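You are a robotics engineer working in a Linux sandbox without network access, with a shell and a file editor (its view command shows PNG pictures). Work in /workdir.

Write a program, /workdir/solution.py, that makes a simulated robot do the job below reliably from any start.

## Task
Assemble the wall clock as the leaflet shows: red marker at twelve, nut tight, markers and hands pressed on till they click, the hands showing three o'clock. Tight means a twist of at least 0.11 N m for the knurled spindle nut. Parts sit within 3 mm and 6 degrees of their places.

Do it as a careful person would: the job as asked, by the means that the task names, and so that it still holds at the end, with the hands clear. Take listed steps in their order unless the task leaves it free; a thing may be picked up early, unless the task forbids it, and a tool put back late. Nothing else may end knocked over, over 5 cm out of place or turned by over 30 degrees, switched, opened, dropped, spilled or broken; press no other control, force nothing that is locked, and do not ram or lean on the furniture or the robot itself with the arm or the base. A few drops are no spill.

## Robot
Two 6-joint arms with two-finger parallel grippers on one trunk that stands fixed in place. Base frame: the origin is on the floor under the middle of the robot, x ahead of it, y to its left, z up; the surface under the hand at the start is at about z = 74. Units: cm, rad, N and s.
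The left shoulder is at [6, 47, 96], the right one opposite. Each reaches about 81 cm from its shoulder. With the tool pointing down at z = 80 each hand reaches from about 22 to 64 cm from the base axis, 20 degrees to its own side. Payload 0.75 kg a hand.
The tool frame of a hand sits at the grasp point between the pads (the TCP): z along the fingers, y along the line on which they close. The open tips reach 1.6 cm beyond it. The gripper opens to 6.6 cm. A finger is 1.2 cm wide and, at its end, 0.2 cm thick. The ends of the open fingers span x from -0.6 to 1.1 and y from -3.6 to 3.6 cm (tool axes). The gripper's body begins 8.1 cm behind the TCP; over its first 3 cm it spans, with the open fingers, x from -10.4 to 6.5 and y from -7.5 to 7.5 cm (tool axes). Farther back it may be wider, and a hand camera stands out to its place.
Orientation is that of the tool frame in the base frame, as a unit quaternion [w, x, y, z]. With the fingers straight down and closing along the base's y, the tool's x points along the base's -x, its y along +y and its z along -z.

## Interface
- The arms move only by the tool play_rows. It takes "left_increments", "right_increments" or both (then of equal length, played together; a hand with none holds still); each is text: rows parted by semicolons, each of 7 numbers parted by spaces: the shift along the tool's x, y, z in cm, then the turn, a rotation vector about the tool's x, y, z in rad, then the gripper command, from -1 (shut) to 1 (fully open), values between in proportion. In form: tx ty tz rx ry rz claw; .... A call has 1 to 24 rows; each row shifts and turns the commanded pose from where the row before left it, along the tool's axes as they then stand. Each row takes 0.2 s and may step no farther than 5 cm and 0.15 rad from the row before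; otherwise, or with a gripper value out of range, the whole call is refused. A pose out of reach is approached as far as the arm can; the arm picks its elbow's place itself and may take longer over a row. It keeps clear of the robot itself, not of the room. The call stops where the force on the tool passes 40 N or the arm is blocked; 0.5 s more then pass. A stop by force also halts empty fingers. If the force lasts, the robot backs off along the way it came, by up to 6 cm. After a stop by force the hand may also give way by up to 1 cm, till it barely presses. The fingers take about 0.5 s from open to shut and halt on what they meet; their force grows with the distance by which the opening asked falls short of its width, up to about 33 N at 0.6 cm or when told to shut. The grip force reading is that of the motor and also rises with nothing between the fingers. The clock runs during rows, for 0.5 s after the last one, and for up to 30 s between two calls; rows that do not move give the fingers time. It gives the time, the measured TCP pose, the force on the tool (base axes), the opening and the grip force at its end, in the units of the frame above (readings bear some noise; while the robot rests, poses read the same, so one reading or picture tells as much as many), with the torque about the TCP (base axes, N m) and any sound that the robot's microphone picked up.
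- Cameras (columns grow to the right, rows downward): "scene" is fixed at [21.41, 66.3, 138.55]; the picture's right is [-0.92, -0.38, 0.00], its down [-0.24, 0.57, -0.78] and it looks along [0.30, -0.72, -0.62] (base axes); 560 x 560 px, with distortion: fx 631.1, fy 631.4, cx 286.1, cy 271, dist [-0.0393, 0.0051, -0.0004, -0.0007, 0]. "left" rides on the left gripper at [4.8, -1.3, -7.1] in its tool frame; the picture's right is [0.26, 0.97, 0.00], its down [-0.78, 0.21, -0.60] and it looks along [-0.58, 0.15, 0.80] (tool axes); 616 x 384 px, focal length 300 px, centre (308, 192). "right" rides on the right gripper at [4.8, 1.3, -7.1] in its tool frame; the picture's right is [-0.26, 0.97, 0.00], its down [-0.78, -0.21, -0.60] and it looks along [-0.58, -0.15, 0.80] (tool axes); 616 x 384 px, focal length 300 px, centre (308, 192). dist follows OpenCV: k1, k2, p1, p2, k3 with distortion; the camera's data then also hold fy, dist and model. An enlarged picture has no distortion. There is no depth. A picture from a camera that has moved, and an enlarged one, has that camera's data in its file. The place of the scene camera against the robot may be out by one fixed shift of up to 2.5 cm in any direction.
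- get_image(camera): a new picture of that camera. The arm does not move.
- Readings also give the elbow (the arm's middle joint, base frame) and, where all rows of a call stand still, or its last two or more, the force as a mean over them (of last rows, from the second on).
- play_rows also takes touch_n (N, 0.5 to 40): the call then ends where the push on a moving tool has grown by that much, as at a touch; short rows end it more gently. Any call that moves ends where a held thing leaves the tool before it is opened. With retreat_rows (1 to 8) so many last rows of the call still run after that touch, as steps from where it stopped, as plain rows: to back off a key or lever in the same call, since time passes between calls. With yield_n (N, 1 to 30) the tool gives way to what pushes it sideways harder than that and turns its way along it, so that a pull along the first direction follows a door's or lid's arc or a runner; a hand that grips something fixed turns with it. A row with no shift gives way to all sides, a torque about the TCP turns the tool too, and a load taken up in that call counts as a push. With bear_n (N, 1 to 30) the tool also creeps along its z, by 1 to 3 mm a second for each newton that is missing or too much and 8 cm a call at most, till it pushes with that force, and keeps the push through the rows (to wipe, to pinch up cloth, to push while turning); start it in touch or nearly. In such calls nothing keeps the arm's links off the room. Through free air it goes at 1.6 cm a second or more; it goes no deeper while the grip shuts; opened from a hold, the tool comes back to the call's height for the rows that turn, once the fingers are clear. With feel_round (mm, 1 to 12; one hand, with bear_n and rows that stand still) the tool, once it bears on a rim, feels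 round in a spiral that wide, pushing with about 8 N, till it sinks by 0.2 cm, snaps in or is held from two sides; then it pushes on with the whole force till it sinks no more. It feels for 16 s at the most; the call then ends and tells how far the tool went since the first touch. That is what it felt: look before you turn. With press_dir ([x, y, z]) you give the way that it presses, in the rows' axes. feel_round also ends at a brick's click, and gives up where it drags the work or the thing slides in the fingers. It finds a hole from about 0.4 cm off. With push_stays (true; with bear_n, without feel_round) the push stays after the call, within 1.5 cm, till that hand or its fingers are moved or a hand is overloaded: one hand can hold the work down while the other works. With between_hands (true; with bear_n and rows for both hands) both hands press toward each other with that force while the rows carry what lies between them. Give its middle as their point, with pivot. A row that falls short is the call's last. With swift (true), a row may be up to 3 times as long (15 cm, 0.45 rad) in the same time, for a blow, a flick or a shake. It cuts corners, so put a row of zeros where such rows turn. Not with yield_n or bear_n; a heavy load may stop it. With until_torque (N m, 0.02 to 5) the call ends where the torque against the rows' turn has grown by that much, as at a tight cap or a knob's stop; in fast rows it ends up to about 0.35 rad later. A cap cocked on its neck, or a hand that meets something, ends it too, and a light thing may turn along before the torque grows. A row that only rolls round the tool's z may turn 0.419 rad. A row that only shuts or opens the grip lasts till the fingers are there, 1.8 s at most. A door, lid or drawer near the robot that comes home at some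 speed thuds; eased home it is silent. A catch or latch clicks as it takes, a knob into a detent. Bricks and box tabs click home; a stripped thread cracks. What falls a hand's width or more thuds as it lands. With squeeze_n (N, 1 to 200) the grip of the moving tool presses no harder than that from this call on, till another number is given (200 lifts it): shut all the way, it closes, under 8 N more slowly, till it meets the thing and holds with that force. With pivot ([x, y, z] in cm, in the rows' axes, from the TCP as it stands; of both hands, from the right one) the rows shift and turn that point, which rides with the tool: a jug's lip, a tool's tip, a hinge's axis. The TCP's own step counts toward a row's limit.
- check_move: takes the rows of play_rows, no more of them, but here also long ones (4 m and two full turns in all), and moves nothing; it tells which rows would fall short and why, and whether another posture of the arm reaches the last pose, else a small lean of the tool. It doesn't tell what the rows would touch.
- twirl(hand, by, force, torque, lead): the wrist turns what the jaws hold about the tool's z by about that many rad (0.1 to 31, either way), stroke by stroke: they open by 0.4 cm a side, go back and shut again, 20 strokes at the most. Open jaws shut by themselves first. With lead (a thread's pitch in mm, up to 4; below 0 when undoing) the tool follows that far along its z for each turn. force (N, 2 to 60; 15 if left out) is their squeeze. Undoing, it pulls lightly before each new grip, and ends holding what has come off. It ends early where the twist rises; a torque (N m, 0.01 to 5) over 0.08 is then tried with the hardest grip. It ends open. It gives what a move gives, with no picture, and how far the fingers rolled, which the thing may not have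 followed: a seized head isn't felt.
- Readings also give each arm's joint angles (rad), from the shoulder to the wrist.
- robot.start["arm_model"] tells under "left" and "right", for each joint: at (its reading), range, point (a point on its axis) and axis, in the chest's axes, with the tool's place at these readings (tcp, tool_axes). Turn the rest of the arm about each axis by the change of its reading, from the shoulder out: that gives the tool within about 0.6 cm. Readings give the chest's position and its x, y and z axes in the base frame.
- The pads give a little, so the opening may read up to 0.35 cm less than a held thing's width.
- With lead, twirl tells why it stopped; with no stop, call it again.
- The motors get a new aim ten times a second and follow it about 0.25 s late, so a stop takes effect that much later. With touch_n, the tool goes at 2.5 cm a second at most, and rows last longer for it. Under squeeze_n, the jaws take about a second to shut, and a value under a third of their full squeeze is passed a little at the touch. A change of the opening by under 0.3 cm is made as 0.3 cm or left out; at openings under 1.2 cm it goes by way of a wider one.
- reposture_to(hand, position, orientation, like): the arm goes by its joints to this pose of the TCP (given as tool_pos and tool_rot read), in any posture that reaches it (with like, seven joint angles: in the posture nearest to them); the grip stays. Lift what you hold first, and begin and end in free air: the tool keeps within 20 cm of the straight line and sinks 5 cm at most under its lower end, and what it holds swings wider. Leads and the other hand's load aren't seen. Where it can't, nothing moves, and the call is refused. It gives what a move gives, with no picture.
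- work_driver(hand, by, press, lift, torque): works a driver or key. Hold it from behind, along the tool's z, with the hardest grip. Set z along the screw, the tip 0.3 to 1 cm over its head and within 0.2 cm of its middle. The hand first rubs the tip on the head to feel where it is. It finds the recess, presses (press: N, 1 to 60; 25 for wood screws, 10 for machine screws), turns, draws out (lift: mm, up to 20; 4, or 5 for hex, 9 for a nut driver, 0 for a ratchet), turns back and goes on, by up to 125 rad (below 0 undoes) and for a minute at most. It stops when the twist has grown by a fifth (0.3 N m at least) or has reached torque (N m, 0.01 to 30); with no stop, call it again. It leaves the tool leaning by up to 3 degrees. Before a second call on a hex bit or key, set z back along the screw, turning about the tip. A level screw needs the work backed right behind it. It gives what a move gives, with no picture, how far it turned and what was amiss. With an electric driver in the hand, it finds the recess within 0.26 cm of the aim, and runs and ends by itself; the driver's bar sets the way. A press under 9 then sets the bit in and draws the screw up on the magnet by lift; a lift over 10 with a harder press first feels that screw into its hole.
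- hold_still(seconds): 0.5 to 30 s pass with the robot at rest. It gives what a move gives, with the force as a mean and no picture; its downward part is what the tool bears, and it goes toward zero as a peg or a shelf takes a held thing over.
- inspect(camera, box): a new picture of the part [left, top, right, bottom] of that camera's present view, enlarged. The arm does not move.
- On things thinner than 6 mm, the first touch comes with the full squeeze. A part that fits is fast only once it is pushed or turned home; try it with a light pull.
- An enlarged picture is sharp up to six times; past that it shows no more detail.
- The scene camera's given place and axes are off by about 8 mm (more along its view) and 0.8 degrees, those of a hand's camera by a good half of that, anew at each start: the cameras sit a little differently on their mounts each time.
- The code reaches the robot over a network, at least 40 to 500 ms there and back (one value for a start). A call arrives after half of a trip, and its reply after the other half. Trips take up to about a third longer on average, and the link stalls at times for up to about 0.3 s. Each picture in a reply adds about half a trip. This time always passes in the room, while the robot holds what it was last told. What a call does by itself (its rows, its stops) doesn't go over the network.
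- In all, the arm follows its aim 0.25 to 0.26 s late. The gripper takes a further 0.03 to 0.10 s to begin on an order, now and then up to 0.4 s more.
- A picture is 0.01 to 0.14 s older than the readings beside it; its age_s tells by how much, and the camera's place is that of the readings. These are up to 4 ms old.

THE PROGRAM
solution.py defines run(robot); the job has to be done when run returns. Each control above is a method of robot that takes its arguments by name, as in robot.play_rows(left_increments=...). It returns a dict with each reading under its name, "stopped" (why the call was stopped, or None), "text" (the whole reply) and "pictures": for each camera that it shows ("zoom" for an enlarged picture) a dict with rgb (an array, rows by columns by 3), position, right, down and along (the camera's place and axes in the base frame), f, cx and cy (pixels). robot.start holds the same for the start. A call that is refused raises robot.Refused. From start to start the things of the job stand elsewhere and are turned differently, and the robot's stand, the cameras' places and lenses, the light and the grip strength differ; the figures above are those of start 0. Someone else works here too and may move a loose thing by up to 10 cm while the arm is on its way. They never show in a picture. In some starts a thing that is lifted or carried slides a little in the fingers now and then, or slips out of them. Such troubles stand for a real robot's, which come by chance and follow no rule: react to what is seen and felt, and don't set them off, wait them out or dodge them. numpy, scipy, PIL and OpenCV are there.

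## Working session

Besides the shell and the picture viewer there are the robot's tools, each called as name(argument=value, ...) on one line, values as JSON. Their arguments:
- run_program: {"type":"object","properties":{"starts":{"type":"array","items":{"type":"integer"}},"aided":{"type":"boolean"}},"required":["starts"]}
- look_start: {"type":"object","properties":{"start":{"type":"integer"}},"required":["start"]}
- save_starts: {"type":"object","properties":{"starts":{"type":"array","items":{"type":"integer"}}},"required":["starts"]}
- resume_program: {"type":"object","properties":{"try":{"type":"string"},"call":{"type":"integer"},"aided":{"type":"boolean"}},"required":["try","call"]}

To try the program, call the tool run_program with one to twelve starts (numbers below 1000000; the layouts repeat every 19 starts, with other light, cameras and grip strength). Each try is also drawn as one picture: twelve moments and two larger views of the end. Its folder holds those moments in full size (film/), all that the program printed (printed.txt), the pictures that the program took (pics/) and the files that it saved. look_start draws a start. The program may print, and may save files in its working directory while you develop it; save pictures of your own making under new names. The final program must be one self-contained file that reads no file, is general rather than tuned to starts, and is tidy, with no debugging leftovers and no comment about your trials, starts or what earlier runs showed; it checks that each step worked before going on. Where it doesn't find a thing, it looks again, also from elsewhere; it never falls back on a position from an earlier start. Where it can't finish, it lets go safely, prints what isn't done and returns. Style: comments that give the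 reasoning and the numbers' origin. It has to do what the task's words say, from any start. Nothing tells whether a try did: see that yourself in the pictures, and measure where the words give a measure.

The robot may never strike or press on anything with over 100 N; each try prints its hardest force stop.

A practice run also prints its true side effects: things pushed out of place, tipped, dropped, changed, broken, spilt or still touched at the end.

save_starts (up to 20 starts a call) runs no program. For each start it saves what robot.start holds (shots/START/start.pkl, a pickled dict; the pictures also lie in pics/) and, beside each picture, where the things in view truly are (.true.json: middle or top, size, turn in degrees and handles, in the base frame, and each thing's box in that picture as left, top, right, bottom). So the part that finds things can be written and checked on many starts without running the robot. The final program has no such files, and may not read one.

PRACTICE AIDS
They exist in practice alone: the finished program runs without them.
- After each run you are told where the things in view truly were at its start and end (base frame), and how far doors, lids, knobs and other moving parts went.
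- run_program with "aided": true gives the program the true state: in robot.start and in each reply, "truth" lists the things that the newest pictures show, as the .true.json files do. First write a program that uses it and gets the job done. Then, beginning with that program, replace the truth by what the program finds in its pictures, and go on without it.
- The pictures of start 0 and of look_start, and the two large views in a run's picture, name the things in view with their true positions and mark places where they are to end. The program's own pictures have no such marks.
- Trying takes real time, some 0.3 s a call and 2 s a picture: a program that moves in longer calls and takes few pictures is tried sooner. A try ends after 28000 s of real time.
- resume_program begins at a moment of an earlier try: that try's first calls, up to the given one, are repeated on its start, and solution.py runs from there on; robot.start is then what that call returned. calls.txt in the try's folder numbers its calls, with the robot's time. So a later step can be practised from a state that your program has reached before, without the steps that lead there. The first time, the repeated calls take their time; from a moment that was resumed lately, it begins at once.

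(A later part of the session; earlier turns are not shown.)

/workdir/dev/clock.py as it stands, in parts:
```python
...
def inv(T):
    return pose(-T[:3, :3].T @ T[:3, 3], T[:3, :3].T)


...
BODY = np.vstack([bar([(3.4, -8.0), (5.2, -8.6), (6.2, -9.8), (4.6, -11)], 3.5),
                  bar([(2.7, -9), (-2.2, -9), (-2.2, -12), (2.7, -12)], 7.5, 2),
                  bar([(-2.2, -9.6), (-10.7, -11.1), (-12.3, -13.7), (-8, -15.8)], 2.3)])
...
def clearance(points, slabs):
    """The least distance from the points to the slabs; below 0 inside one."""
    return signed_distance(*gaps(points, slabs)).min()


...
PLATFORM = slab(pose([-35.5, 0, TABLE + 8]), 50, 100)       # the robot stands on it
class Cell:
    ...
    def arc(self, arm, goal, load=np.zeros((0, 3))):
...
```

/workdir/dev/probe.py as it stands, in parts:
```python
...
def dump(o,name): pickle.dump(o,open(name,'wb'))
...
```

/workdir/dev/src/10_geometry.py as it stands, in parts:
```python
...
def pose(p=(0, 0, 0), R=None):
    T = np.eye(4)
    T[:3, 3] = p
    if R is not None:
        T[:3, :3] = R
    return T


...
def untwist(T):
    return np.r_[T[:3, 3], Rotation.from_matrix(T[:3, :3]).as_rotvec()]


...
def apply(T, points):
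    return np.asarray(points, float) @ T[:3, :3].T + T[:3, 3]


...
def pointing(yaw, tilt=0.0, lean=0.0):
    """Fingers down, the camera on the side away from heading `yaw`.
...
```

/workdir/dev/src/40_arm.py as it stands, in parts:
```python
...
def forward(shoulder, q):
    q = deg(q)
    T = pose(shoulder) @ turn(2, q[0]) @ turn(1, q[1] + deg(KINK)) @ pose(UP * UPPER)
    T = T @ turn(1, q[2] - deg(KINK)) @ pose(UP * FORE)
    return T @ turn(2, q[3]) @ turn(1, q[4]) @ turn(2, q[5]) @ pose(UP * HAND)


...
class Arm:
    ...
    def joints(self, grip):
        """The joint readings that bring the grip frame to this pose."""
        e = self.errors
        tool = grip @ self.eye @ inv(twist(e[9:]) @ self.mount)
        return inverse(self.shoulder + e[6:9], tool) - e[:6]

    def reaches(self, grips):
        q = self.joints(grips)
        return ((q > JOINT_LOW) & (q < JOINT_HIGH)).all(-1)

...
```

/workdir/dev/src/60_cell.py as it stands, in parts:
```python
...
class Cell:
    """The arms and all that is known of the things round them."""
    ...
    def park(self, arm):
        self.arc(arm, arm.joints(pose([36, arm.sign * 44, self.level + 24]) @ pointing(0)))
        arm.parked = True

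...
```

```bash
cd /workdir; cat dev/src/70_plan.py dev/src/80_carry.py
```

```text
# --------------------------------------------------------------------------
# Choosing arm, hold and way
# --------------------------------------------------------------------------

HOVER = 4.0                   # the hand comes in from this high above its work
GAP = 0.42                    # between each open finger and the part
# The room that the hand must have. A plan under way is not given up for the
# millimetre or two by which a grasp comes out differently.
STRICT, LENIENT = 0.08, -0.25


class Planner:
    """Weighs the ways to move one part. A cost of 1 is about as bad as one more regrasp."""

    def __init__(self, cell, part, least=STRICT):
        self.cell, self.part, self.least = cell, part, least
        self.slabs = np.array(cell.obstacles(without=part))

    def crowding(self, grip, width):
        """The cost of how close the hand comes to things at this pose."""
        distance = gaps(grip[:3, 3], self.slabs)[0][:, 0]
        beside, over = gaps(apply(grip, finger_skin(width)), self.slabs[distance < 10])
        # The tips are meant to come close to what lies under them.
        room = signed_distance(beside, over + 0.4 * (over.min(1, keepdims=True) > 0.03)).min()
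        if room > self.least:
            room = min(room, clearance(apply(grip, BODY), self.slabs[distance < 22]) - 0.3)
        return 3 * max(0.5 - room, 0) if room > self.least else np.inf

    def best(self, arm, hold, poses, limit=np.inf):
        """Of these poses of the part and their like, the cheapest to hold it at, if under `limit`."""
        poses = (np.reshape(poses, (-1, 1, 4, 4)) @ self.part.spins()).reshape(-1, 4, 4)
        grips = poses @ hold
        # The fingers point down to within 60 degrees and close nearly level.
        upright = (grips[:, 2, 2] < -0.5) & (np.abs(grips[:, 2, 1]) < 0.24)
        poses, grips, found = poses[upright], grips[upright], (np.inf, None)
        if len(poses):
            costs = arm.strain(grips, HOVER) + 2 * np.abs(grips[:, 2, 1])
            for k in np.argsort(costs):
                if costs[k] >= limit:
                    break
                cost = costs[k] + self.crowding(grips[k], self.part.grip_width(hold) + 2 * GAP)
                if cost < limit:
                    limit, found = cost, (cost, poses[k])
        return found

    def ways(self, poses, holds):
        """(cost, arm, hold) for each way to have it in hand at one of these poses."""
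        ways = [(self.best(arm, hold, poses)[0] + extra, arm, hold)
                for arm in self.cell.arms for hold, extra in holds]
        return sorted((way for way in ways if way[0] < np.inf), key=lambda way: way[0])

    def cheapest(self, ways, poses, limit=np.inf):
        """Of `ways`, the one that also serves best at one of these poses."""
        found = (np.inf, None, None)
        for cost, arm, hold in ways:
            if cost < limit:
                cost += self.best(arm, hold, poses, limit - cost)[0]
                if cost < limit:
                    limit, found = cost, (cost, arm, hold)
        return found

    def free_places(self):
        """Poses, at random, in which the part would rest on one level and well clear of all else."""
        part, supports, random = self.part, self.cell.supports(), self.cell.random
        for x, y, yaw in random.uniform([23, -36, 0], [62, 36, 360], (2500, 3)):
            floor = np.array([x, y, 0])
            floor[2] = ground(floor, supports[:2])
            T = part.lying(floor, yaw)
            beside, over = gaps(part.points(T)[::3], self.slabs)
            inside, outside = beside.max(1) < -1, beside.min(1) > 1
            if (inside & (over.min(1) > -0.01) | outside & (beside.min(1) > 2 * (over.min(1) < 0))).all():
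                yield T, 0.0
                if part.kind in MARKERS:
                    yield part.standing(floor, yaw), 0.4

    def stopover(self, picks, puts, limit=np.inf):
        """The best place to set it down on its way: cost, arm, hold and that place."""
        found = (np.inf, None, None, None)
        for count, (T, extra) in enumerate(self.free_places()):
            if count > 400 and limit < np.inf:
                break
            extra += 0.005 * norm((T - self.part.pose)[:3, 3])
            cost, arm, hold = self.cheapest(picks, [T], limit - extra - puts[0][0])
            cost += extra
            if cost < limit:
                cost += self.cheapest(puts, [T], limit - cost)[0]
            if cost < limit:
                limit, found = cost, (cost, arm, hold, T)
        return found

    def haven(self, arm, hold):
        """A good place nearby to set down what the arm holds."""
        here = arm.grip()[:3, 3]
        return min(((self.best(arm, hold, [T])[0] + extra + 0.02 * norm(T[:3, 3] - here), T)
                    for T, extra in islice(self.free_places(), 400)), key=lambda place: place[0])[1]

    def picks(self):
        """The ways to take it from where it is."""
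        ways = self.ways([self.part.pose], self.part.holds())
        if self.part.kind in MARKERS and (not ways or ways[0][0] > 1):
            ways += self.ways([self.part.pose], self.part.holds(cramped=True))
        return sorted(ways, key=lambda way: way[0])[:12]

    def aside(self, picks):
        """A move to any place where it is easy to get at."""
        easy = [(0, arm, hold) for arm in self.cell.arms for hold, _ in self.part.holds()
                if 40 < angle_between(hold[:3, 2], -UP) < 60 and hold[0, 2] > 0]
        return self.stopover(picks, easy) if picks else (np.inf, None, None, None)

    def plan(self, goals):
        """Cost, arm, hold, and a place to stop over at (None if it can go straight to a goal)."""
        # The camera must see under a marker that is to be fitted.
        holds = [(hold, extra) for hold, extra in self.part.holds() if self.part.kind not in MARKERS or hold[0, 2] > 0]
        picks, puts = self.picks(), self.ways(goals, holds)
        if not picks or not puts:
            return np.inf, None, None, None
        direct = self.cheapest(puts, [self.part.pose])
        if direct[0] > 1 + picks[0][0] + puts[0][0]:
            cost, *move = self.stopover(picks, puts, direct[0] - 1)
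            if cost < np.inf:
                return cost + 1, *move
        if direct[0] == np.inf:
            cost, *move = self.aside(picks)
            return cost + 2, *move
        return *direct, None
# --------------------------------------------------------------------------
# Handling one part
# --------------------------------------------------------------------------

# Markers and hands click at 15 to 25 N; at 40 N the robot stops by itself.
FIRM, GENTLE = (14, 18, 22, 25, 28, 31, 33, 33), (8, 10, 12, 12)
STROKE = 1.2                  # rad to each side, when turning the nut
# N m: the 0.11 that is asked for, up to 0.09 of the wrist's own friction, and a margin.
TIGHT = 0.25


class Load:
    """A part and the arm that handles it. `hold` is the grip's pose in the part's frame."""

    def __init__(self, cell, arm, part, hold):
        self.cell, self.arm, self.part, self.hold = cell, arm, part, hold
        self.width = part.grip_width(hold)
        self.held = False

    def in_grip(self, point):
        """A point of the part, in the grip frame."""
        return apply(inv(self.hold), point)

    def points(self):
        return self.in_grip(np.vstack(self.part.pieces))

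    def pose(self):
        return self.arm.grip() @ inv(self.hold)

    def lose(self, why):
        """Give up knowing where the part is; it may yet have dropped into its place."""
        cell, part, self.held = self.cell, self.part, False
        if part.place is None:
            part.pose, cell.lost_at = None, self.arm.grip()[:3, 3]
        else:
            part.pose = cell.dial.pose @ part.place
        raise Trouble(why)

    def check(self):
        if self.arm.width < self.width - 0.5:
            self.lose("it slipped out of the fingers")

    def descend(self, grip, point):
        """Bring the open fingers down to a pose; False if they met something."""
        for height in (2.6, 1.2, 1.4):
            self.arm.slide(raised(grip, height))
            if not self.arm.lower(grip, point):
                return False
            # The shoulder may have jumped too far.
            if self.arm.height_over(grip, point) > -0.2:
                break
        return True

    def take(self):
        cell, arm, part = self.cell, self.arm, self.part
        planned = Planner(cell, part, LENIENT).best(arm, self.hold, [part.pose])[1]
        arm.open_to(self.width + 2 * GAP)
        cell.travel(arm, raised(planned @ self.hold, HOVER))
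        view = arm.look(part.middle() + drum((max(3.0, part.width), 0)))
        view.screens = cell.supports()[2:]
        if not part.see(view):
            self.lose("it is no longer where it was")
        # Of the poses that look the same, keep to the one that was planned for.
        T = max(part.pose @ part.spins(), key=lambda T: np.trace(T[:3, :3].T @ planned[:3, :3]))
        grip = T @ self.hold
        if not arm.reaches(grip) or Planner(cell, part, 0).crowding(grip, self.width + 2 * GAP) == np.inf:
            raise Trouble("seen from close by, it can't be taken this way")
        if not self.descend(grip, self.in_grip(part.middle(np.eye(4)))):
            self.lose("the fingers met something on their way down")
        arm.open_to(0)
        # The pads give by up to 0.35 cm.
        if not -0.4 < arm.width - self.width < 0.15:
            self.lose(f"the fingers shut to {arm.width} cm")
        # It now sits where it lay, but midway between the fingers.
        self.hold, self.held = inv(T) @ arm.grip(), True
        across = self.in_grip(np.vstack(part.pieces if part.kind in MARKERS else part.pieces[:1]))[:, 1]
        self.hold = self.hold @ pose([0, (across.min() + across.max()) / 2, 0])
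        if part.kind not in MARKERS and abs(T[2, 3] - cell.level - POST) < 0.4:
            cell.posts += [apply(inv(cell.board) @ T, piece) * [1, 1, 0] + UP * (POST + 0.5) for piece in part.pieces]
        part.pose, part.views = None, []
        arm.lift(3)
        self.check()

    def carry(self, T, height):
        """Bring it to `height` over the pose T."""
        self.cell.travel(self.arm, raised(T @ self.hold, height), self.points())
        self.check()

    def measure(self):
        """See how it sits: it turns about the closing line and slides under quite small loads."""
        arm, part = self.arm, self.part
        view = arm.look(apply(arm.grip(), self.in_grip(part.middle(np.eye(4)))
                              + box(*[np.array([-1, 1]) * max(1.4, 0.6 * part.width)] * 3)))
        view.camera = arm.eye
        view.hidden = view.cover(fingers(arm.width), np.eye(4), 3)
        if part.colour != "black":
            # Faces seen at a glancing angle are paler, but belong to the part all the same.
            view.maps[part.colour] = np.minimum(view.likeness(part.colour), 0.4)
        # Work in a frame on the gripped spot with z along the line of sight:
        # that way one picture tells little, and the grasp itself tells more.
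        spot = np.array([0, 0, -0.3])
        frame = pose(spot) @ turn(1, heading((spot - arm.eye[:3, 3])[[2, 0]]))
        view.camera, inside = inv(frame) @ arm.eye, inv(self.hold @ frame)
        sights = [(view, [apply(inside, piece) for piece in part.pieces])]
        yaw = 5 if part.kind in HANDS else 1
        for pivots, depth, spin in (([0], 0.02, 2), ([-20, 0, 20], 0.1, 10), ([-80, -60, -40, 40, 60, 80], 0.1, 10)):
            fits = [fit_outline(sights, part.colour, turn(1, pivot), [0.2, 0.05, depth, yaw, spin, yaw],
                                (30, 20, 10, 6, 4, 3, 2)) for pivot in pivots]
            score, T = max(((outline_score(sights, part.colour, T), T) for T in fits), key=lambda fit: fit[0])
            if score > 0.8:
                break
        if score > LIKELY:
            self.hold = inv(frame @ T @ inside)
        return score > LIKELY

    def release(self):
        self.arm.open_to(self.width + 2 * GAP, squeeze_n=200)
        self.held = False
        self.arm.lift(HOVER - 1)

    def set_down(self, T):
        """Lay it at the pose T, or one that looks the same."""
        arm, part = self.arm, self.part
        T = Planner(self.cell, part, LENIENT).best(arm, self.hold, [T])[1]
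        if T is None:
            raise Trouble("it can't be set down there as it is held")
        self.carry(T, HOVER)
        self.measure()
        arm.slide(raised(T @ self.hold, 2))
        arm.lower(T @ self.hold, self.in_grip(part.middle(np.eye(4))), 0.03, 0.3)
        part.pose = shifted(T, (part.middle(self.pose()) - part.middle(T)) * [1, 1, 0])
        self.release()

    def abandon(self):
        """After a mishap: get clear, and set the part down if it is still in the fingers."""
        arm = self.arm
        if not self.held:
            return self.release()
        arm.lift(3)
        self.check()
        self.part.place = None
        self.measure()
        self.set_down(Planner(self.cell, self.part, LENIENT).haven(arm, self.hold))

    def enter(self, T, mouth):
        """Lower it to the pose T, which it begins to enter `mouth` cm higher; how high it stays."""
        arm = self.arm
        grip, lead = T @ self.hold, self.in_grip(-UP * PEG * (self.part.kind in MARKERS))
        arm.slide(raised(grip, mouth + 1.6))
        arm.lower(grip, lead, mouth + 0.5, 0.06)
        stalls, rest = 0, PROUD * (self.part.kind in MARKERS + HANDS)
        for _ in range(20):
            height = arm.height_over(grip, lead)
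            if height < rest + 0.15 or stalls == 4:
                break
            if stalls or arm.force[2] > TOUCH:
                # It has met an edge. A light push with no side force lets the chamfers lead it in.
                arm.push(12)
                stalls = 0 if arm.height_over(grip, lead) < height - 0.1 else stalls + 1
            else:
                arm.steer(grip, lead, max(height - 0.45, rest))
            self.check()
        return arm.height_over(grip, lead)

    def press(self, forces):
        """Push down with a rising force till it clicks, and then ease off."""
        arm = self.arm
        for force in forces:
            if arm.clicked or not arm.push(force):
                break
        self.ease()

    def ease(self):
        """Take the load off the joints, so that the hand doesn't lurch when it lets go."""
        arm = self.arm
        arm.play([forward(arm.shoulder, arm.posture() - arm.sag * SHOULDER)])

    def poke(self, height, forces):
        """Press with the fingertips on a part that stands `height` over its place."""
        cell, arm, part = self.cell, self.arm, self.part
        T = Planner(cell, part, LENIENT).best(arm, self.hold, [part.pose])[1]
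        # The tips pass on both sides of the spindle where it stands out.
        arm.open_to({"rosette": 2.0, "nut": 1.3, "hour hand": 0.75}.get(part.kind, 0))
        cell.travel(arm, raised(T @ self.hold, HOVER + height))
        arm.slide(raised(T @ self.hold, 2 + height))
        arm.clicked = False
        arm.lower(T @ self.hold, np.zeros(3), height)
        self.press(forces)
        arm.lift(HOVER - 1)

    def screw_down(self, height):
        """Run the nut down from `height` over its seat, and tighten it; True once it takes the twist.

        The robot's own twirl needs an upright tool, which the arm can't
        always hold this far out. So the last joint makes the strokes here.
        """
        cell, arm = self.cell, self.arm
        grip, axis = self.part.pose @ self.hold, arm.roll_axis()
        arm.open_to(self.width + 2 * GAP)
        cell.travel(arm, raised(grip, HOVER))
        if not self.descend(grip, axis):
            raise Trouble("the fingers met something on their way down")
        # The thread's pitch is 1.25 mm. Friction alone may end a stroke, so
        # the nut's stop is felt for only in the last 2 mm.
        free = (height - 0.2) / 0.125 * 2 * np.pi
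        start, turned, seated = arm.posture()[5], 0.0, False
        while not seated:
            if turned > free + 25:
                raise Trouble("it turns and turns")
            arm.set_claw(0)
            seated = not arm.roll(2 * STROKE, 0.4, squeeze_n=8, **({"until_torque": 0.07} if turned > free else {}))
            self.check()
            turned += arm.posture()[5] - start
            arm.set_claw(self.width + 2 * GAP)
            arm.roll(start - arm.command()[5], 0.4, squeeze_n=200)
            # Dragging on the rosette would feel like a tight nut.
            if arm.height_over(grip, axis) < -0.35:
                arm.slide(raised(grip, 0.7))
            arm.lower(grip, axis)
        # The pads slip at 0.2 to 0.5 N m, which spares the thread.
        arm.open_to(0)
        firm = 0
        for _ in range(int(2 * STROKE / 0.08)):
            arm.roll(0.08, 0.1)
            firm += arm.twist > TIGHT
            if firm == 2:
                break
        self.release()
        return firm == 2
```

```bash
cd /workdir; cat dev/src/85_job.py; cat lg.sh tr.sh; cat dev/show.py; cat /tmp/p.py; cat /tmp/d.py
```

```text
# --------------------------------------------------------------------------
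# The job
# --------------------------------------------------------------------------

STEPS = ("square", "round", "rosette", "nut", "hour hand", "minute hand")       # the leaflet's order
SPARE_TRIES = 10              # mishaps that one step may have
HOME = 0.15                   # half of what an unpressed part stands proud; pictures tell 0.06 cm


class Job:
    """The leaflet's steps, each tried again after a mishap."""

    def __init__(self, robot):
        self.cell, self.load = Cell(robot), None
        self.mishaps = (Trouble, robot.Refused)

    def assemble(self):
        self.cell.prepare()
        Survey(self.cell).search()
        if self.cell.board is None:
            raise Trouble("the board was not found")
        for kind in STEPS:
            self.step([part for part in self.cell.parts if part.kind == kind])

    def step(self, parts):
        for _ in range(len(parts) + SPARE_TRIES):
            if all(part.done for part in parts):
                break
            try:
                self.let_go()
                self.fit(self.choose([part for part in parts if not part.done]))
            except self.mishaps as trouble:
                print(f"Trying again ({parts[0].kind}): {trouble}")
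        if not all(part.done for part in parts):
            raise Trouble("too many mishaps in one step")

    def let_go(self):
        if self.load is not None:
            self.load.abandon()
            self.load = None

    def leave(self):
        """Put down whatever is held, and take both hands clear."""
        for _ in range(3):
            with suppress(*self.mishaps):
                self.let_go()
        for arm in self.cell.arms:
            with suppress(*self.mishaps):
                if not arm.parked:
                    self.cell.park(arm)

    def choose(self, parts):
        """The part to fit next, after a search for any that has been lost."""
        cell = self.cell
        if cell.lost_at is not None or all(part.pose is None for part in parts):
            Survey(cell).search(cell.lost_at)
            cell.lost_at = None
        found = [part for part in parts if part.pose is not None]
        if not found:
            raise Trouble(f"the {parts[0].name} was not found")

        def effort(part):
            if part.place is not None:
                return -1
            # Lying markers fit into fewer sockets, so they get the first choice.
            return Planner(cell, part).plan(self.goals(part))[0] + 2 * part.tries + 0.5 * abs(part.pose[2, 2])

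        return min(found, key=effort) if len(found) > 1 else found[0]

    def goals(self, part):
        """The poses that the part may be fitted at."""
        cell = self.cell
        if part.kind not in MARKERS:
            return [cell.dial.pose @ SEATS[part.kind]]
        hours = [SQUARE_HOURS[part.colour]] if part.kind == "square" else [h for h in range(12) if h % 3]
        others = [other.middle() for other in cell.parts if other is not part and other.pose is not None]
        sockets = [cell.dial.pose @ socket(hour) for hour in hours]
        return [T for T in sockets if all(norm(T[:3, 3] - other) > 2.2 for other in others)]

    def fit(self, part):
        part.tries += 1
        if part.place is None:
            # A dropped marker may have landed in a socket that is right for it.
            for T in self.goals(part):
                if norm(part.middle() - part.middle(T)) < 0.6 and angle_between(part.pose[:3, 2], T[:3, 2]) < 15:
                    part.place = inv(self.cell.dial.pose) @ T
        if part.place is None:
            self.fetch(part)
            self.put_on(part)
        if not part.done:
            self.finish(part)
        self.load = None

    def move(self, part, arm, hold, stopover=None):
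        self.load = Load(self.cell, arm, part, hold)
        self.load.take()
        if stopover is not None:
            self.load.set_down(stopover)
            self.load = None

    def fetch(self, part):
        """Get the part in hand so that it can be fitted, setting it down on the way if need be."""
        for _ in range(5):
            _, arm, hold, stopover = Planner(self.cell, part).plan(self.goals(part))
            if arm is None:
                self.make_room(part)
                continue
            self.move(part, arm, hold, stopover)
            if stopover is None:
                return
        raise Trouble("it could not be brought within reach")

    def make_room(self, part):
        """Move the nearest loose neighbour out of the way."""
        near = sorted((other for other in self.cell.parts
                       if other is not part and other.pose is not None and other.place is None),
                      key=lambda other: norm(other.middle() - part.middle()))
        for other in near:
            if norm(other.middle() - part.middle()) < 9:
                planner = Planner(self.cell, other)
                _, arm, hold, stopover = planner.aside(planner.picks())
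                if arm is not None:
                    return self.move(other, arm, hold, stopover)
        raise Trouble("there is no room to take it")

    def hover(self, part, height):
        """Hold the part over a place where it belongs; its pose in that place."""
        cell, load = self.cell, self.load
        for _ in range(4):
            T = Planner(cell, part, LENIENT).best(load.arm, load.hold, self.goals(part))[1]
            if T is None:
                raise Trouble("it can't be fitted as it is held")
            place, grip = inv(cell.dial.pose) @ T, T @ load.hold
            load.carry(T, height)
            if not cell.follow_dial(load.arm.look()):
                cell.refind_dial(load.arm, load.points())
            elif load.measure():
                change = untwist(inv(grip) @ cell.dial.pose @ place @ load.hold)
                if norm(change[:3]) < 0.7 and norm(change[3:]) < rad(5):
                    return cell.dial.pose @ place
        raise Trouble("it is not seen to sit still in the fingers")

    def put_on(self, part):
        """Put the held part in its socket or on the spindle, and press it if it is to click."""
        cell, load, arm = self.cell, self.load, self.load.arm
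        clicks, above = part.kind in MARKERS + HANDS, NUT_TRAVEL * (part.kind == "nut")
        mouth = PEG if part.kind in MARKERS else SPINDLE - SEATS[part.kind][2, 3] - above
        # What the camera tells least well is how far off the part is.
        for doubt in (0, 0.2, -0.2):
            T = self.hover(part, above + mouth + 3.5)
            sight = (T - arm.camera())[:3, 3] * [1, 1, 0]
            part.place, arm.clicked = inv(cell.dial.pose) @ T, False
            height = load.enter(shifted(T, above * UP + doubt * sight / norm(sight)), mouth)
            # Rosette and nut slide on by themselves once they are well on the spindle.
            if height < (PROUD + 0.3 if clicks else mouth - 0.6):
                break
            arm.lift(2)
            load.check()
            part.place = None
        else:
            raise Trouble("it would not go in")
        load.press(FIRM if clicks else ())
        # A marker whose peg missed the socket has keeled over in the fingers.
        if part.kind in MARKERS and not arm.clicked and load.measure():
            if angle_between(load.pose()[:3, 2], T[:3, 2]) > 15:
                raise Trouble("it keeled over")
        part.pose, part.done = T, arm.clicked and part.kind in MARKERS
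        part.clicked = arm.clicked
        load.release()

    def gauge(self, part):
        """How high over its place the part stands, and by how many degrees it is turned."""
        cell = self.cell
        arms = sorted(cell.arms, key=lambda arm: arm.parked)
        spots = [(arm, grip) for arm in arms for grip in cell.viewpoints(arm, part.middle(), [17], [5, 20], 18)[:9:4]]
        for arm, grip in spots[:4]:
            arm.open_to(FULL_WIDTH)
            cell.travel(arm, grip)
            if not cell.follow_dial(arm.look()):
                continue
            view = arm.look(np.vstack([part.points() + UP * z for z in (-1, 3)]))
            score, T = max((part.fit([view], raised(part.pose, z), [0.03, 0.03, 0.3, 0.5, 0.5, 10])
                            for z in np.arange(0, 0.5 if part.kind in MARKERS else SPINDLE - part.place[2, 3], 0.35)),
                           key=lambda fit: fit[0])
            if score > LIKELY:
                off = inv(part.pose) @ T
                return off[2, 3], heading(off[:2, 0])
        cell.lost_at, part.pose, part.place = part.middle(), None, None
        raise Trouble("it is not in its place")

    def finish(self, part):
        """See how a part sits in its place, and bring it home."""
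        self.load = None
        height, turned = self.gauge(part)
        if part.kind == "nut" and height < NUT_TRAVEL + 0.25:
            self.load = self.nut_hold(part)
            tight = self.load.screw_down(height)
            self.load = None
            part.done = tight and self.gauge(part)[0] < HOME
        elif part.kind == "rosette" and height < HOME or part.clicked:
            part.done = True
        else:
            clicks = part.kind in MARKERS + HANDS
            # Only the lowest edge of the slanting tips touches, so that goes over the middle.
            holds = [(pose(UP * part.height) @ pointing(yaw, tilt) @ pose([-0.45, 0, 0]), 0.01 * tilt)
                     for tilt in (10, 25, 40) for yaw in (range(0, 360, 30) if part.kind in HANDS else [0])]
            ways = Planner(self.cell, part, LENIENT).ways([part.pose], holds)
            if not ways:
                raise Trouble("there is no room to press it")
            _, arm, hold = ways[0]
            self.load = Load(self.cell, arm, part, hold)
            self.load.poke(height, FIRM if clicks else GENTLE)
            self.load = None
            part.clicked = clicks and (arm.clicked or self.gauge(part)[0] < HOME)

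    def nut_hold(self, nut):
        """The nearer arm, with its last joint's axis through the nut and as upright as its reach allows."""
        arm = min(self.cell.arms, key=lambda arm: norm(nut.middle() - arm.shoulder))
        outward = heading(apply(inv(nut.pose), arm.shoulder)) + 180
        for tilt in range(0, 11, 2):
            # At this height the pads have the nut all along its travel, and clear the rosette.
            hold = pose(UP * 0.85) @ pointing(outward, tilt) @ turn(2, -deg(STROKE)) @ pose(-arm.roll_axis())
            if arm.joints(nut.pose @ hold)[2] > 0.88:
                break
        return Load(self.cell, arm, nut, hold)


def run(robot):
    job = Job(robot)
    try:
        job.assemble()
    except job.mishaps as trouble:
        print(f"Giving up: {trouble}")
    job.leave()
    left = [part.name for part in job.cell.parts if not part.done]
    print("Not done: " + ", ".join(left) if left else "The clock is assembled and shows three o'clock.")
#!/bin/bash
grep -v "TEXT \[\('[^']*so far[^']*'\(, \)\?\)*\]" /workdir/runs/$1/log.txt | awk -v a=${2:-0} -v b=${3:-99999} '$1>=a && $1<=b {$2=""; print}' | sed 's/ marker//; s/black //; s/vs truth //' | cut -c1-${W:-140}
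#!/bin/bash
awk -v a=$2 -v b=$3 '$1>=a && $1<=b && $1!="#"' /workdir/runs/$1/trace.txt | tr -s ' '
import sys,pickle; sys.path.insert(0,'/workdir/dev')
from probe import *
def sheet(ims,cols,out='/workdir/pics/m.png',scale=1,labels=None,gamma=0.8):
    ims=[cv2.resize((255*(np.asarray(i)[...,::-1]/255)**gamma).astype('u1'),None,fx=scale,fy=scale,interpolation=cv2.INTER_AREA) for i in ims]
    h=max(i.shape[0] for i in ims); w=max(i.shape[1] for i in ims)
    S=np.zeros((h*((len(ims)+cols-1)//cols),w*cols,3),'u1')
    for k,i in enumerate(ims):
        y,x=k//cols*h,k%cols*w; S[y:y+i.shape[0],x:x+i.shape[1]]=i
        cv2.putText(S,str(labels[k] if labels else k),(x+3,y+14),0,0.5,(0,0,255),1)
    cv2.imwrite(out,S)
def draw(v,pieces,T,col=(255,0,0),im=None,step=5):
    im=v.rgb.copy() if im is None else im
    for u in outline(v,pieces,T,step)[1]: cv2.circle(im,tuple(np.round(u).astype(int)),1,col,-1)
    return im
def grid(v,plane,half,px=480):
    sc=px/2/half; im,_=v.flat(plane,half,sc); im=im.copy(); ov=im.copy()
    for k in np.arange(-np.floor(half*2)/2,half,0.5):
        p=int(round((k+half)*sc)); col=(255,0,0) if abs(k-round(k))<.01 else (0,255,255)
        cv2.line(ov,(p,0),(p,px),col,1); cv2.line(ov,(0,p),(px,p),col,1)
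    return cv2.addWeighted(im,0.7,ov,0.3,0)
def facing_plane(v,p):
    d=v.camera[:3,3]-p; d[2]=0; d/=norm(d); return pose(p,np.c_[np.cross(UP,d),UP,d])
def plot(series,w=620,h=300,title=''):
    im=np.full((h,w,3),255,'u1'); X=np.concatenate([s[0] for s in series]); Y=np.concatenate([s[1] for s in series])
    x0,x1,y0,y1=X.min(),X.max()+1e-9,Y.min(),Y.max()+1e-9
    f=lambda x,y:np.c_[40+(w-50)*(np.array(x)-x0)/(x1-x0),h-20-(h-40)*(np.array(y)-y0)/(y1-y0)].round().astype('i4')
    if y0<0<y1: cv2.polylines(im,[f([x0,x1],[0,0])],False,(200,200,200))
    for s,col in zip(series,[(0,0,255),(255,0,0),(0,150,0),(0,0,0),(200,0,200),(0,200,200)]*9):
        P=f(*s); cv2.polylines(im,[P],False,col,1,cv2.LINE_AA)
        for p in P: cv2.circle(im,tuple(p),2,col,-1)
    for t,p in (('%.3g'%y1,(0,28)),('%.3g'%y0,(0,h-20)),('%.3g'%x0,(40,h-4)),('%.3g'%x1,(w-45,h-4)),(title,(100,12))): cv2.putText(im,t,p,0,0.42,(0,0,0),1,cv2.LINE_AA)
    return im
def saved_view(c,f,side):
    import json; from PIL import Image
    pic=json.load(open(f[:-3]+'json')); pic['rgb']=np.array(Image.open(f).convert('RGB')); a=c.arms[side=='right']
    q=inverse(a.shoulder,Arm.camera_of(pic)@inv(a.mount)); v=View(pic,a.camera(q),a.white)
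    v.hidden=v.cover(fingers(2.4,6.7),a.grip(q),v.f/150); return v
import sys; sys.path.insert(0,'/workdir/dev')
from show import *
ims=[];lab=[]
for arg in sys.argv[1:]:
    run,ns=arg.split(':'); P=pickle.load(open(f'/workdir/runs/{run}/pics.pkl','rb'))
    for n in map(int,ns.split(',')):
        k,tag,v,pieces,T=min(P,key=lambda p:abs(p[0]-n)); ims.append(draw(v,pieces,T)); lab.append(f'{run} {k} {tag}')
sheet(ims,3,scale=0.7,labels=lab)
import sys; sys.path.insert(0,'/workdir/dev')
from show import *
rows=[]
for run in sys.argv[1:]:
    d=f'/workdir/runs/{run}/'; P=pickle.load(open(d+'pics.pkl','rb')); j=pickle.load(open(sorted(glob.glob(d+'job_*.pkl'))[0],'rb'))
    k=0; side=None
    for l in open(d+'log.txt'):
        w=l.split()
        if len(w)<3: continue
        if w[2]=='move': side='left' if ' left ' in l else 'right'; name=l.split('move ')[1].split(' '+side)[0]; k=0; lying=int(l.split('tilt ')[1].split()[0])>45
        if w[2]=='enter':
            e=np.array(l.split('[')[1].split(']')[0].split(),float); doubt=(0,2,-2)[k]; k+=1
            if e[2]>5.5 or 'marker' not in name: continue
            n=int(w[0]); _,tag,v,pieces,T=max((p for p in P if p[0]<n and p[1]=='hand'),key=lambda p:p[0])
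            a=j.cell.arms[side=='right']; G=a.grip(v.posture); ray=apply(T,[0,0,0])-a.eye[:3,3]; ray/=norm(ray); rw=G[:3,:3]@ray; s=rw[:2]/norm(rw[:2])
            along=e[:2]@s+doubt; across=e[:2]@[-s[1],s[0]]
            col=name.split()[0]
            frame=pose([0,0,-.3])@turn(1,heading((np.array([0,0,-.3])-a.eye[:3,3])[[2,0]])); v.camera=inv(frame)@a.eye
            if col!='black': v.maps[col]=np.minimum(v.likeness(col),.4)
            ins=inv(frame)@T; sights=[(v,[apply(ins,p) for p in pieces])]; out=[]
            for ys in (.05,.005):
                F=fit_outline(sights,col,np.eye(4),[.2,ys,.5,1,3,1],(6,4,3,2,2)); out.append(F[2,3]*10)
            rows.append([along,across,*out,lying,col=='black'])
            print(run,n,side[0],name[:12],'lying' if lying else 'stand','along %.1f across %.1f'%(along,across),'-> wanted depth %.1f'%(-along/norm(rw[:2])),'| fit',np.round(out,1))
R=np.array(rows); print(np.corrcoef(R.T)[0], R.mean(0), R.std(0))
```

```bash
cd /workdir; ls runs | tail -8; for s in 1 3 4 7; do echo == $s; ./lg.sh 035_start$s | grep -E "stopover|TEXT|!!|REFUSED" | cut -c1-190 | head -30; done
```

```text
031_start0
032_start0
033_start0
034_start0
035_start1
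035_start3
035_start4
035_start7
== 1
357  move yellow square left from [49.9 26.1 75.7] tilt 89 hold -89 stopover [48.2 29.4 75.6] tilt 90
401  move blue square left from [39.1 12.6 75.6] tilt 90 hold -110 stopover [ 23.8 -12.5 74.7] tilt 90
445  !! Trying again (square): the fingers met something on their way down
590  !! Trying again (square): the blue square was not found
597  TEXT ['the right forearm leant on something, up to 51 N', 'hardest press of base, trunk or arm so far: 45 N', 'stops so far: 1', 'stopp
597  !! Trying again (square): the right arm was stopped: stopped in row 15 (right hand): the arm was blocked (forearm on something outside)
598  TEXT ['the right forearm leant on something, up to 26 N', 'hardest press of base, trunk or arm so far: 45 N', 'stops so far: 1']
671  !! Trying again (square): the fingers met something on their way down
685  !! Trying again (square): seen from close by, it can't be taken this way
687  move blue square right from [ 23.9 -13. 74.3] tilt 101 hold -110 stopover [ 23.8 -19.5 74.7] tilt 90
703  !! Trying again (square): the fingers met something on their way down
729  !! Trying again (square): the fingers met something on their way down
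743  !! Trying again (square): seen from close by, it can't be taken this way
745  !! Trying again (square): there is no room to take it
745  !! Trying again (square): there is no room to take it
745  !! Trying again (square): there is no room to take it
745  !! Giving up: too many mishaps in one step
746  !! Not done: blue square, round marker, black round marker, black round marker, black round marker, black round marker, black round mar
== 3
281  move yellow square left from [55. 25.4 75.7] tilt 90 hold 70 stopover [23.1 11. 74.8] tilt 90
362  !! Trying again (round): seen from close by, it can't be taken this way
465  !! Trying again (round): it keeled over
506  move round left from [43.7 23.4 75.6] tilt 90 hold 90 stopover [22.7 -4.7 74.7] tilt 90
556  move round left from [44. 9.4 75.6] tilt 89 hold -89 stopover [36.7 0.6 74.7] tilt 90
641  move round right from [ 37. -35.2 74.3] tilt 91 hold 90 stopover [ 31. -21.1 74.7] tilt 90
688  move orange rosette left from [66.1 8.4 76.2] tilt 0 hold 45 stopover [36.1 -0.6 73.9] tilt 0
692  !! Trying again (rosette): it is no longer where it was
706  move orange rosette left from [66.1 8.4 76.2] tilt 0 hold 45 stopover [36.3 3. 73.9] tilt 0
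709  !! Trying again (rosette): it is no longer where it was
723  move orange rosette left from [66.1 8.4 76.2] tilt 0 hold 45 stopover [36.2 0.2 73.9] tilt 0
726  !! Trying again (rosette): it is no longer where it was
739  move orange rosette left from [66.1 8.4 76.2] tilt 0 hold 45 stopover [35.9 -1.5 73.9] tilt 0
742  !! Trying again (rosette): it is no longer where it was
759  move orange rosette left from [66.1 8.4 76.2] tilt 0 hold 45 stopover [36.2 -1. 73.9] tilt 0
762  !! Trying again (rosette): it is no longer where it was
776  move orange rosette left from [66.1 8.4 76.2] tilt 0 hold 45 stopover [36.1 -3.4 73.9] tilt 0
779  !! Trying again (rosette): it is no longer where it was
793  move orange rosette left from [66.1 8.4 76.2] tilt 0 hold 45 stopover [36.3 3. 73.9] tilt 0
797  !! Trying again (rosette): it is no longer where it was
810  move orange rosette left from [66.1 8.4 76.3] tilt 0 hold 45 stopover [35.8 -3.3 73.9] tilt 0
813  !! Trying again (rosette): seen from close by, it can't be taken this way
815  move orange rosette left from [66. 8.4 76.4] tilt 1 hold 45 stopover [36. 1.6 73.9] tilt 0
817  TEXT ['stops so far: 1, the hardest at 40 N', 'stopped in row 10 (left hand): the force on the tool passed its limit at 40 N (the readi
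817  !! Trying again (rosette): the left arm was stopped: stopped in row 10 (left hand): the force on the tool passed its limit at 40 N (the
819  move orange rosette left from [66. 8.4 76.4] tilt 1 hold 45 stopover [35.5 3.9 73.9] tilt 0
823  !! Trying again (rosette): it is no longer where it was
837  move orange rosette left from [65.5 8.9 76.4] tilt 20 hold 29 stopover [36.1 0.1 73.9] tilt 0
841  !! Trying again (rosette): seen from close by, it can't be taken this way
841  !! Giving up: too many mishaps in one step
== 4
316  TEXT ['heard: pop']
318  move blue square left from [40.4 24.2 75.6] tilt 90 hold 110 stopover [25. -8. 74.7] tilt 90
394  move yellow square left from [54.6 33.5 75.6] tilt 90 hold -110 stopover [39.8 24. 75.6] tilt 90
424  !! Trying again (square): seen from close by, it can't be taken this way
455  TEXT ['heard: pop']
455  move red square right from [ 43.6 -23.6 75.7] tilt 89 hold 100 stopover [ 40.6 -25.2 75.6] tilt 90
612  TEXT ['heard: pop']
704  TEXT ['stops so far: 1', 'stopped in row 6 (left hand): the arm was blocked (hand on something outside); the commanded pose is now the 
704  move round right from [ 57.4 -27.9 76. ] tilt 90 hold 90 stopover [ 39.3 -22.9 75.5] tilt 90
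707  TEXT ['heard: pop', 'stops so far: 1']
710  !! Trying again (round): it is no longer where it was
731  move round left from [55.5 24.9 75.5] tilt 89 hold -89 stopover [55.9 29.8 75.5] tilt 90
811  move round right from [ 55. -35.8 75.5] tilt 89 hold 90 stopover [ 43.1 -33.4 75.5] tilt 90
1066  move hour hand right from [ 62.5 -10.9 76.2] tilt 0 hold 38 stopover [ 58.4 -18.4 74.7] tilt 0
1109  !! Trying again (hour hand): it is no longer where it was
1173  !! Trying again (minute hand): the fingers shut to 0.0 cm
1260  !! The clock is assembled and shows three o'clock.
== 7
429  !! Trying again (square): it keeled over
508  move blue square left from [43.4 18. 75.6] tilt 89 hold 90 stopover [29.3 11.4 74.7] tilt 90
675  move round right from [ 43.8 -26.3 75.5] tilt 89 hold -89 stopover [ 44. -27.2 75.5] tilt 90
728  move round left from [49.9 6.4 75.5] tilt 90 hold 110 stopover [28.1 -9.1 74.6] tilt 90
785  move round right from [ 48.7 -30.9 75.5] tilt 90 hold 100 stopover [ 44.2 -28. 75.5] tilt 90
834  move round left from [59.9 16.7 75.5] tilt 90 hold 90 stopover [43.9 2.5 75.5] tilt 90
884  !! Trying again (round): there is no room to take it
884  !! Trying again (round): there is no room to take it
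884  !! Trying again (round): there is no room to take it
884  !! Trying again (round): there is no room to take it
884  !! Trying again (round): there is no room to take it
884  !! Trying again (round): there is no room to take it
884  !! Trying again (round): there is no room to take it
884  !! Trying again (round): there is no room to take it
884  !! Trying again (round): there is no room to take it
884  !! Trying again (round): there is no room to take it
884  !! Trying again (round): there is no room to take it
884  !! Trying again (round): there is no room to take it
884  !! Giving up: too many mishaps in one step
885  !! Not done: round, black round marker, orange rosette, brass nut, black hour hand, teal minute hand
```

```bash
cd /workdir
cat > dev/cm.py <<'E'
import sys; sys.path.insert(0,'/workdir/dev')
from probe import *
def go(robot):
    c=Cell(robot); out=[]; rng=np.random.default_rng(1)
    for a in c.arms:
        c.park(a)
    for a in c.arms:
        c.arc(a,a.joints(pose([36,a.sign*10,95])@pointing(0)))
        n=0
        while n<350:
            x,y,yaw,tilt=rng.uniform([18,-25,0,-46],[38,45,360,58]); y*=a.sign
            G=pose([x,y,74.5])@pointing(yaw,tilt)
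            if not a.reaches(G): continue
            room=clearance(apply(G,BODY),[PLATFORM])
            if room<0: continue
            n+=1
            aim=forward(a.shoulder,a.joints(G)); st=untwist(inv(a.aim)@aim)
            try: r=robot.check_move(**{a.side+'_increments':' '.join('%.5f'%v for v in [*st,1])})
            except robot.Refused as e: print('ref',e); continue
            out.append((a.side,x,y,yaw,tilt,room,a.joints(G),r['text']))
        c.park(a)
    dump(out,'cm.pkl'); print(out[0][-1]); print(out[1][-1])
E
cat > solution.py <<'E'
import sys; sys.path.insert(0,'/workdir/dev')
import cm
def run(robot): cm.go(robot)
E
```

```text
(no output)
```

run_program(starts=[0], aided=true)

```text
start 0: the program ran to its end; ended at 184 s after 708 calls; force stops 0; side effects: none; picture: runs/036_start0/film.png
truly, at the start (base frame, cm): terrazzo clock dial middle [49.3, -5.9, 78.0], turned -91.0 degrees; centre rosette middle [61.9, 10.0, 76.3], turned -91.0 degrees; round hour marker middle [41.8, 10.1, 75.7], turned -31.0 degrees; round hour marker middle [46.0, 31.8, 75.7], turned 119.0 degrees; yellow square hour marker middle [51.6, 23.0, 76.6], turned -91.0 degrees; round hour marker middle [50.4, 8.4, 75.7], turned 13.0 degrees; round hour marker middle [51.5, 17.8, 76.6], turned -91.0 degrees; green square hour marker middle [51.1, -24.4, 76.6], turned -91.0 degrees; round hour marker middle [41.1, -21.5, 75.7], turned -43.0 degrees; round hour marker middle [40.0, -28.5, 75.7], turned -66.0 degrees; blue square hour marker middle [37.9, 17.8, 75.8], turned -143.0 degrees; round hour marker middle [54.4, -31.9, 75.7], turned -90.0 degrees; round hour marker middle [51.0, -34.8, 76.6], turned -91.0 degrees; red square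 hour marker middle [42.0, -37.3, 75.8], turned -66.0 degrees; knurled spindle nut middle [62.0, 18.5, 76.4], turned -91.0 degrees; short hour hand middle [62.5, -20.3, 76.3], turned -56.0 degrees
truly, at the end (base frame, cm): terrazzo clock dial middle [49.3, -5.9, 78.0], turned -91.0 degrees; centre rosette middle [61.9, 10.0, 76.3], turned -91.0 degrees; round hour marker middle [41.8, 10.1, 75.7], turned -31.0 degrees; round hour marker middle [46.0, 31.8, 75.7], turned 119.0 degrees; yellow square hour marker middle [51.6, 23.0, 76.6], turned -91.0 degrees; round hour marker middle [50.4, 8.4, 75.7], turned 13.0 degrees; round hour marker middle [51.5, 17.8, 76.6], turned -91.0 degrees; green square hour marker middle [51.1, -24.4, 76.6], turned -91.0 degrees; round hour marker middle [41.1, -21.5, 75.7], turned -43.0 degrees; round hour marker middle [40.0, -28.5, 75.7], turned -66.0 degrees; blue square hour marker middle [37.9, 17.8, 75.8], turned -143.0 degrees; round hour marker middle [51.0, -34.8, 76.6], turned -91.0 degrees; red square hour marker middle [42.0, -37.3, 75.8], turned -66.0 degrees; knurled spindle nut middle [62.0, 18.5, 76.4], turned -91.0 degrees; long minute hand middle [62.7, -33.1, 76.5], turned -156.0 degrees
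every row is in reach
every row is in reach
```

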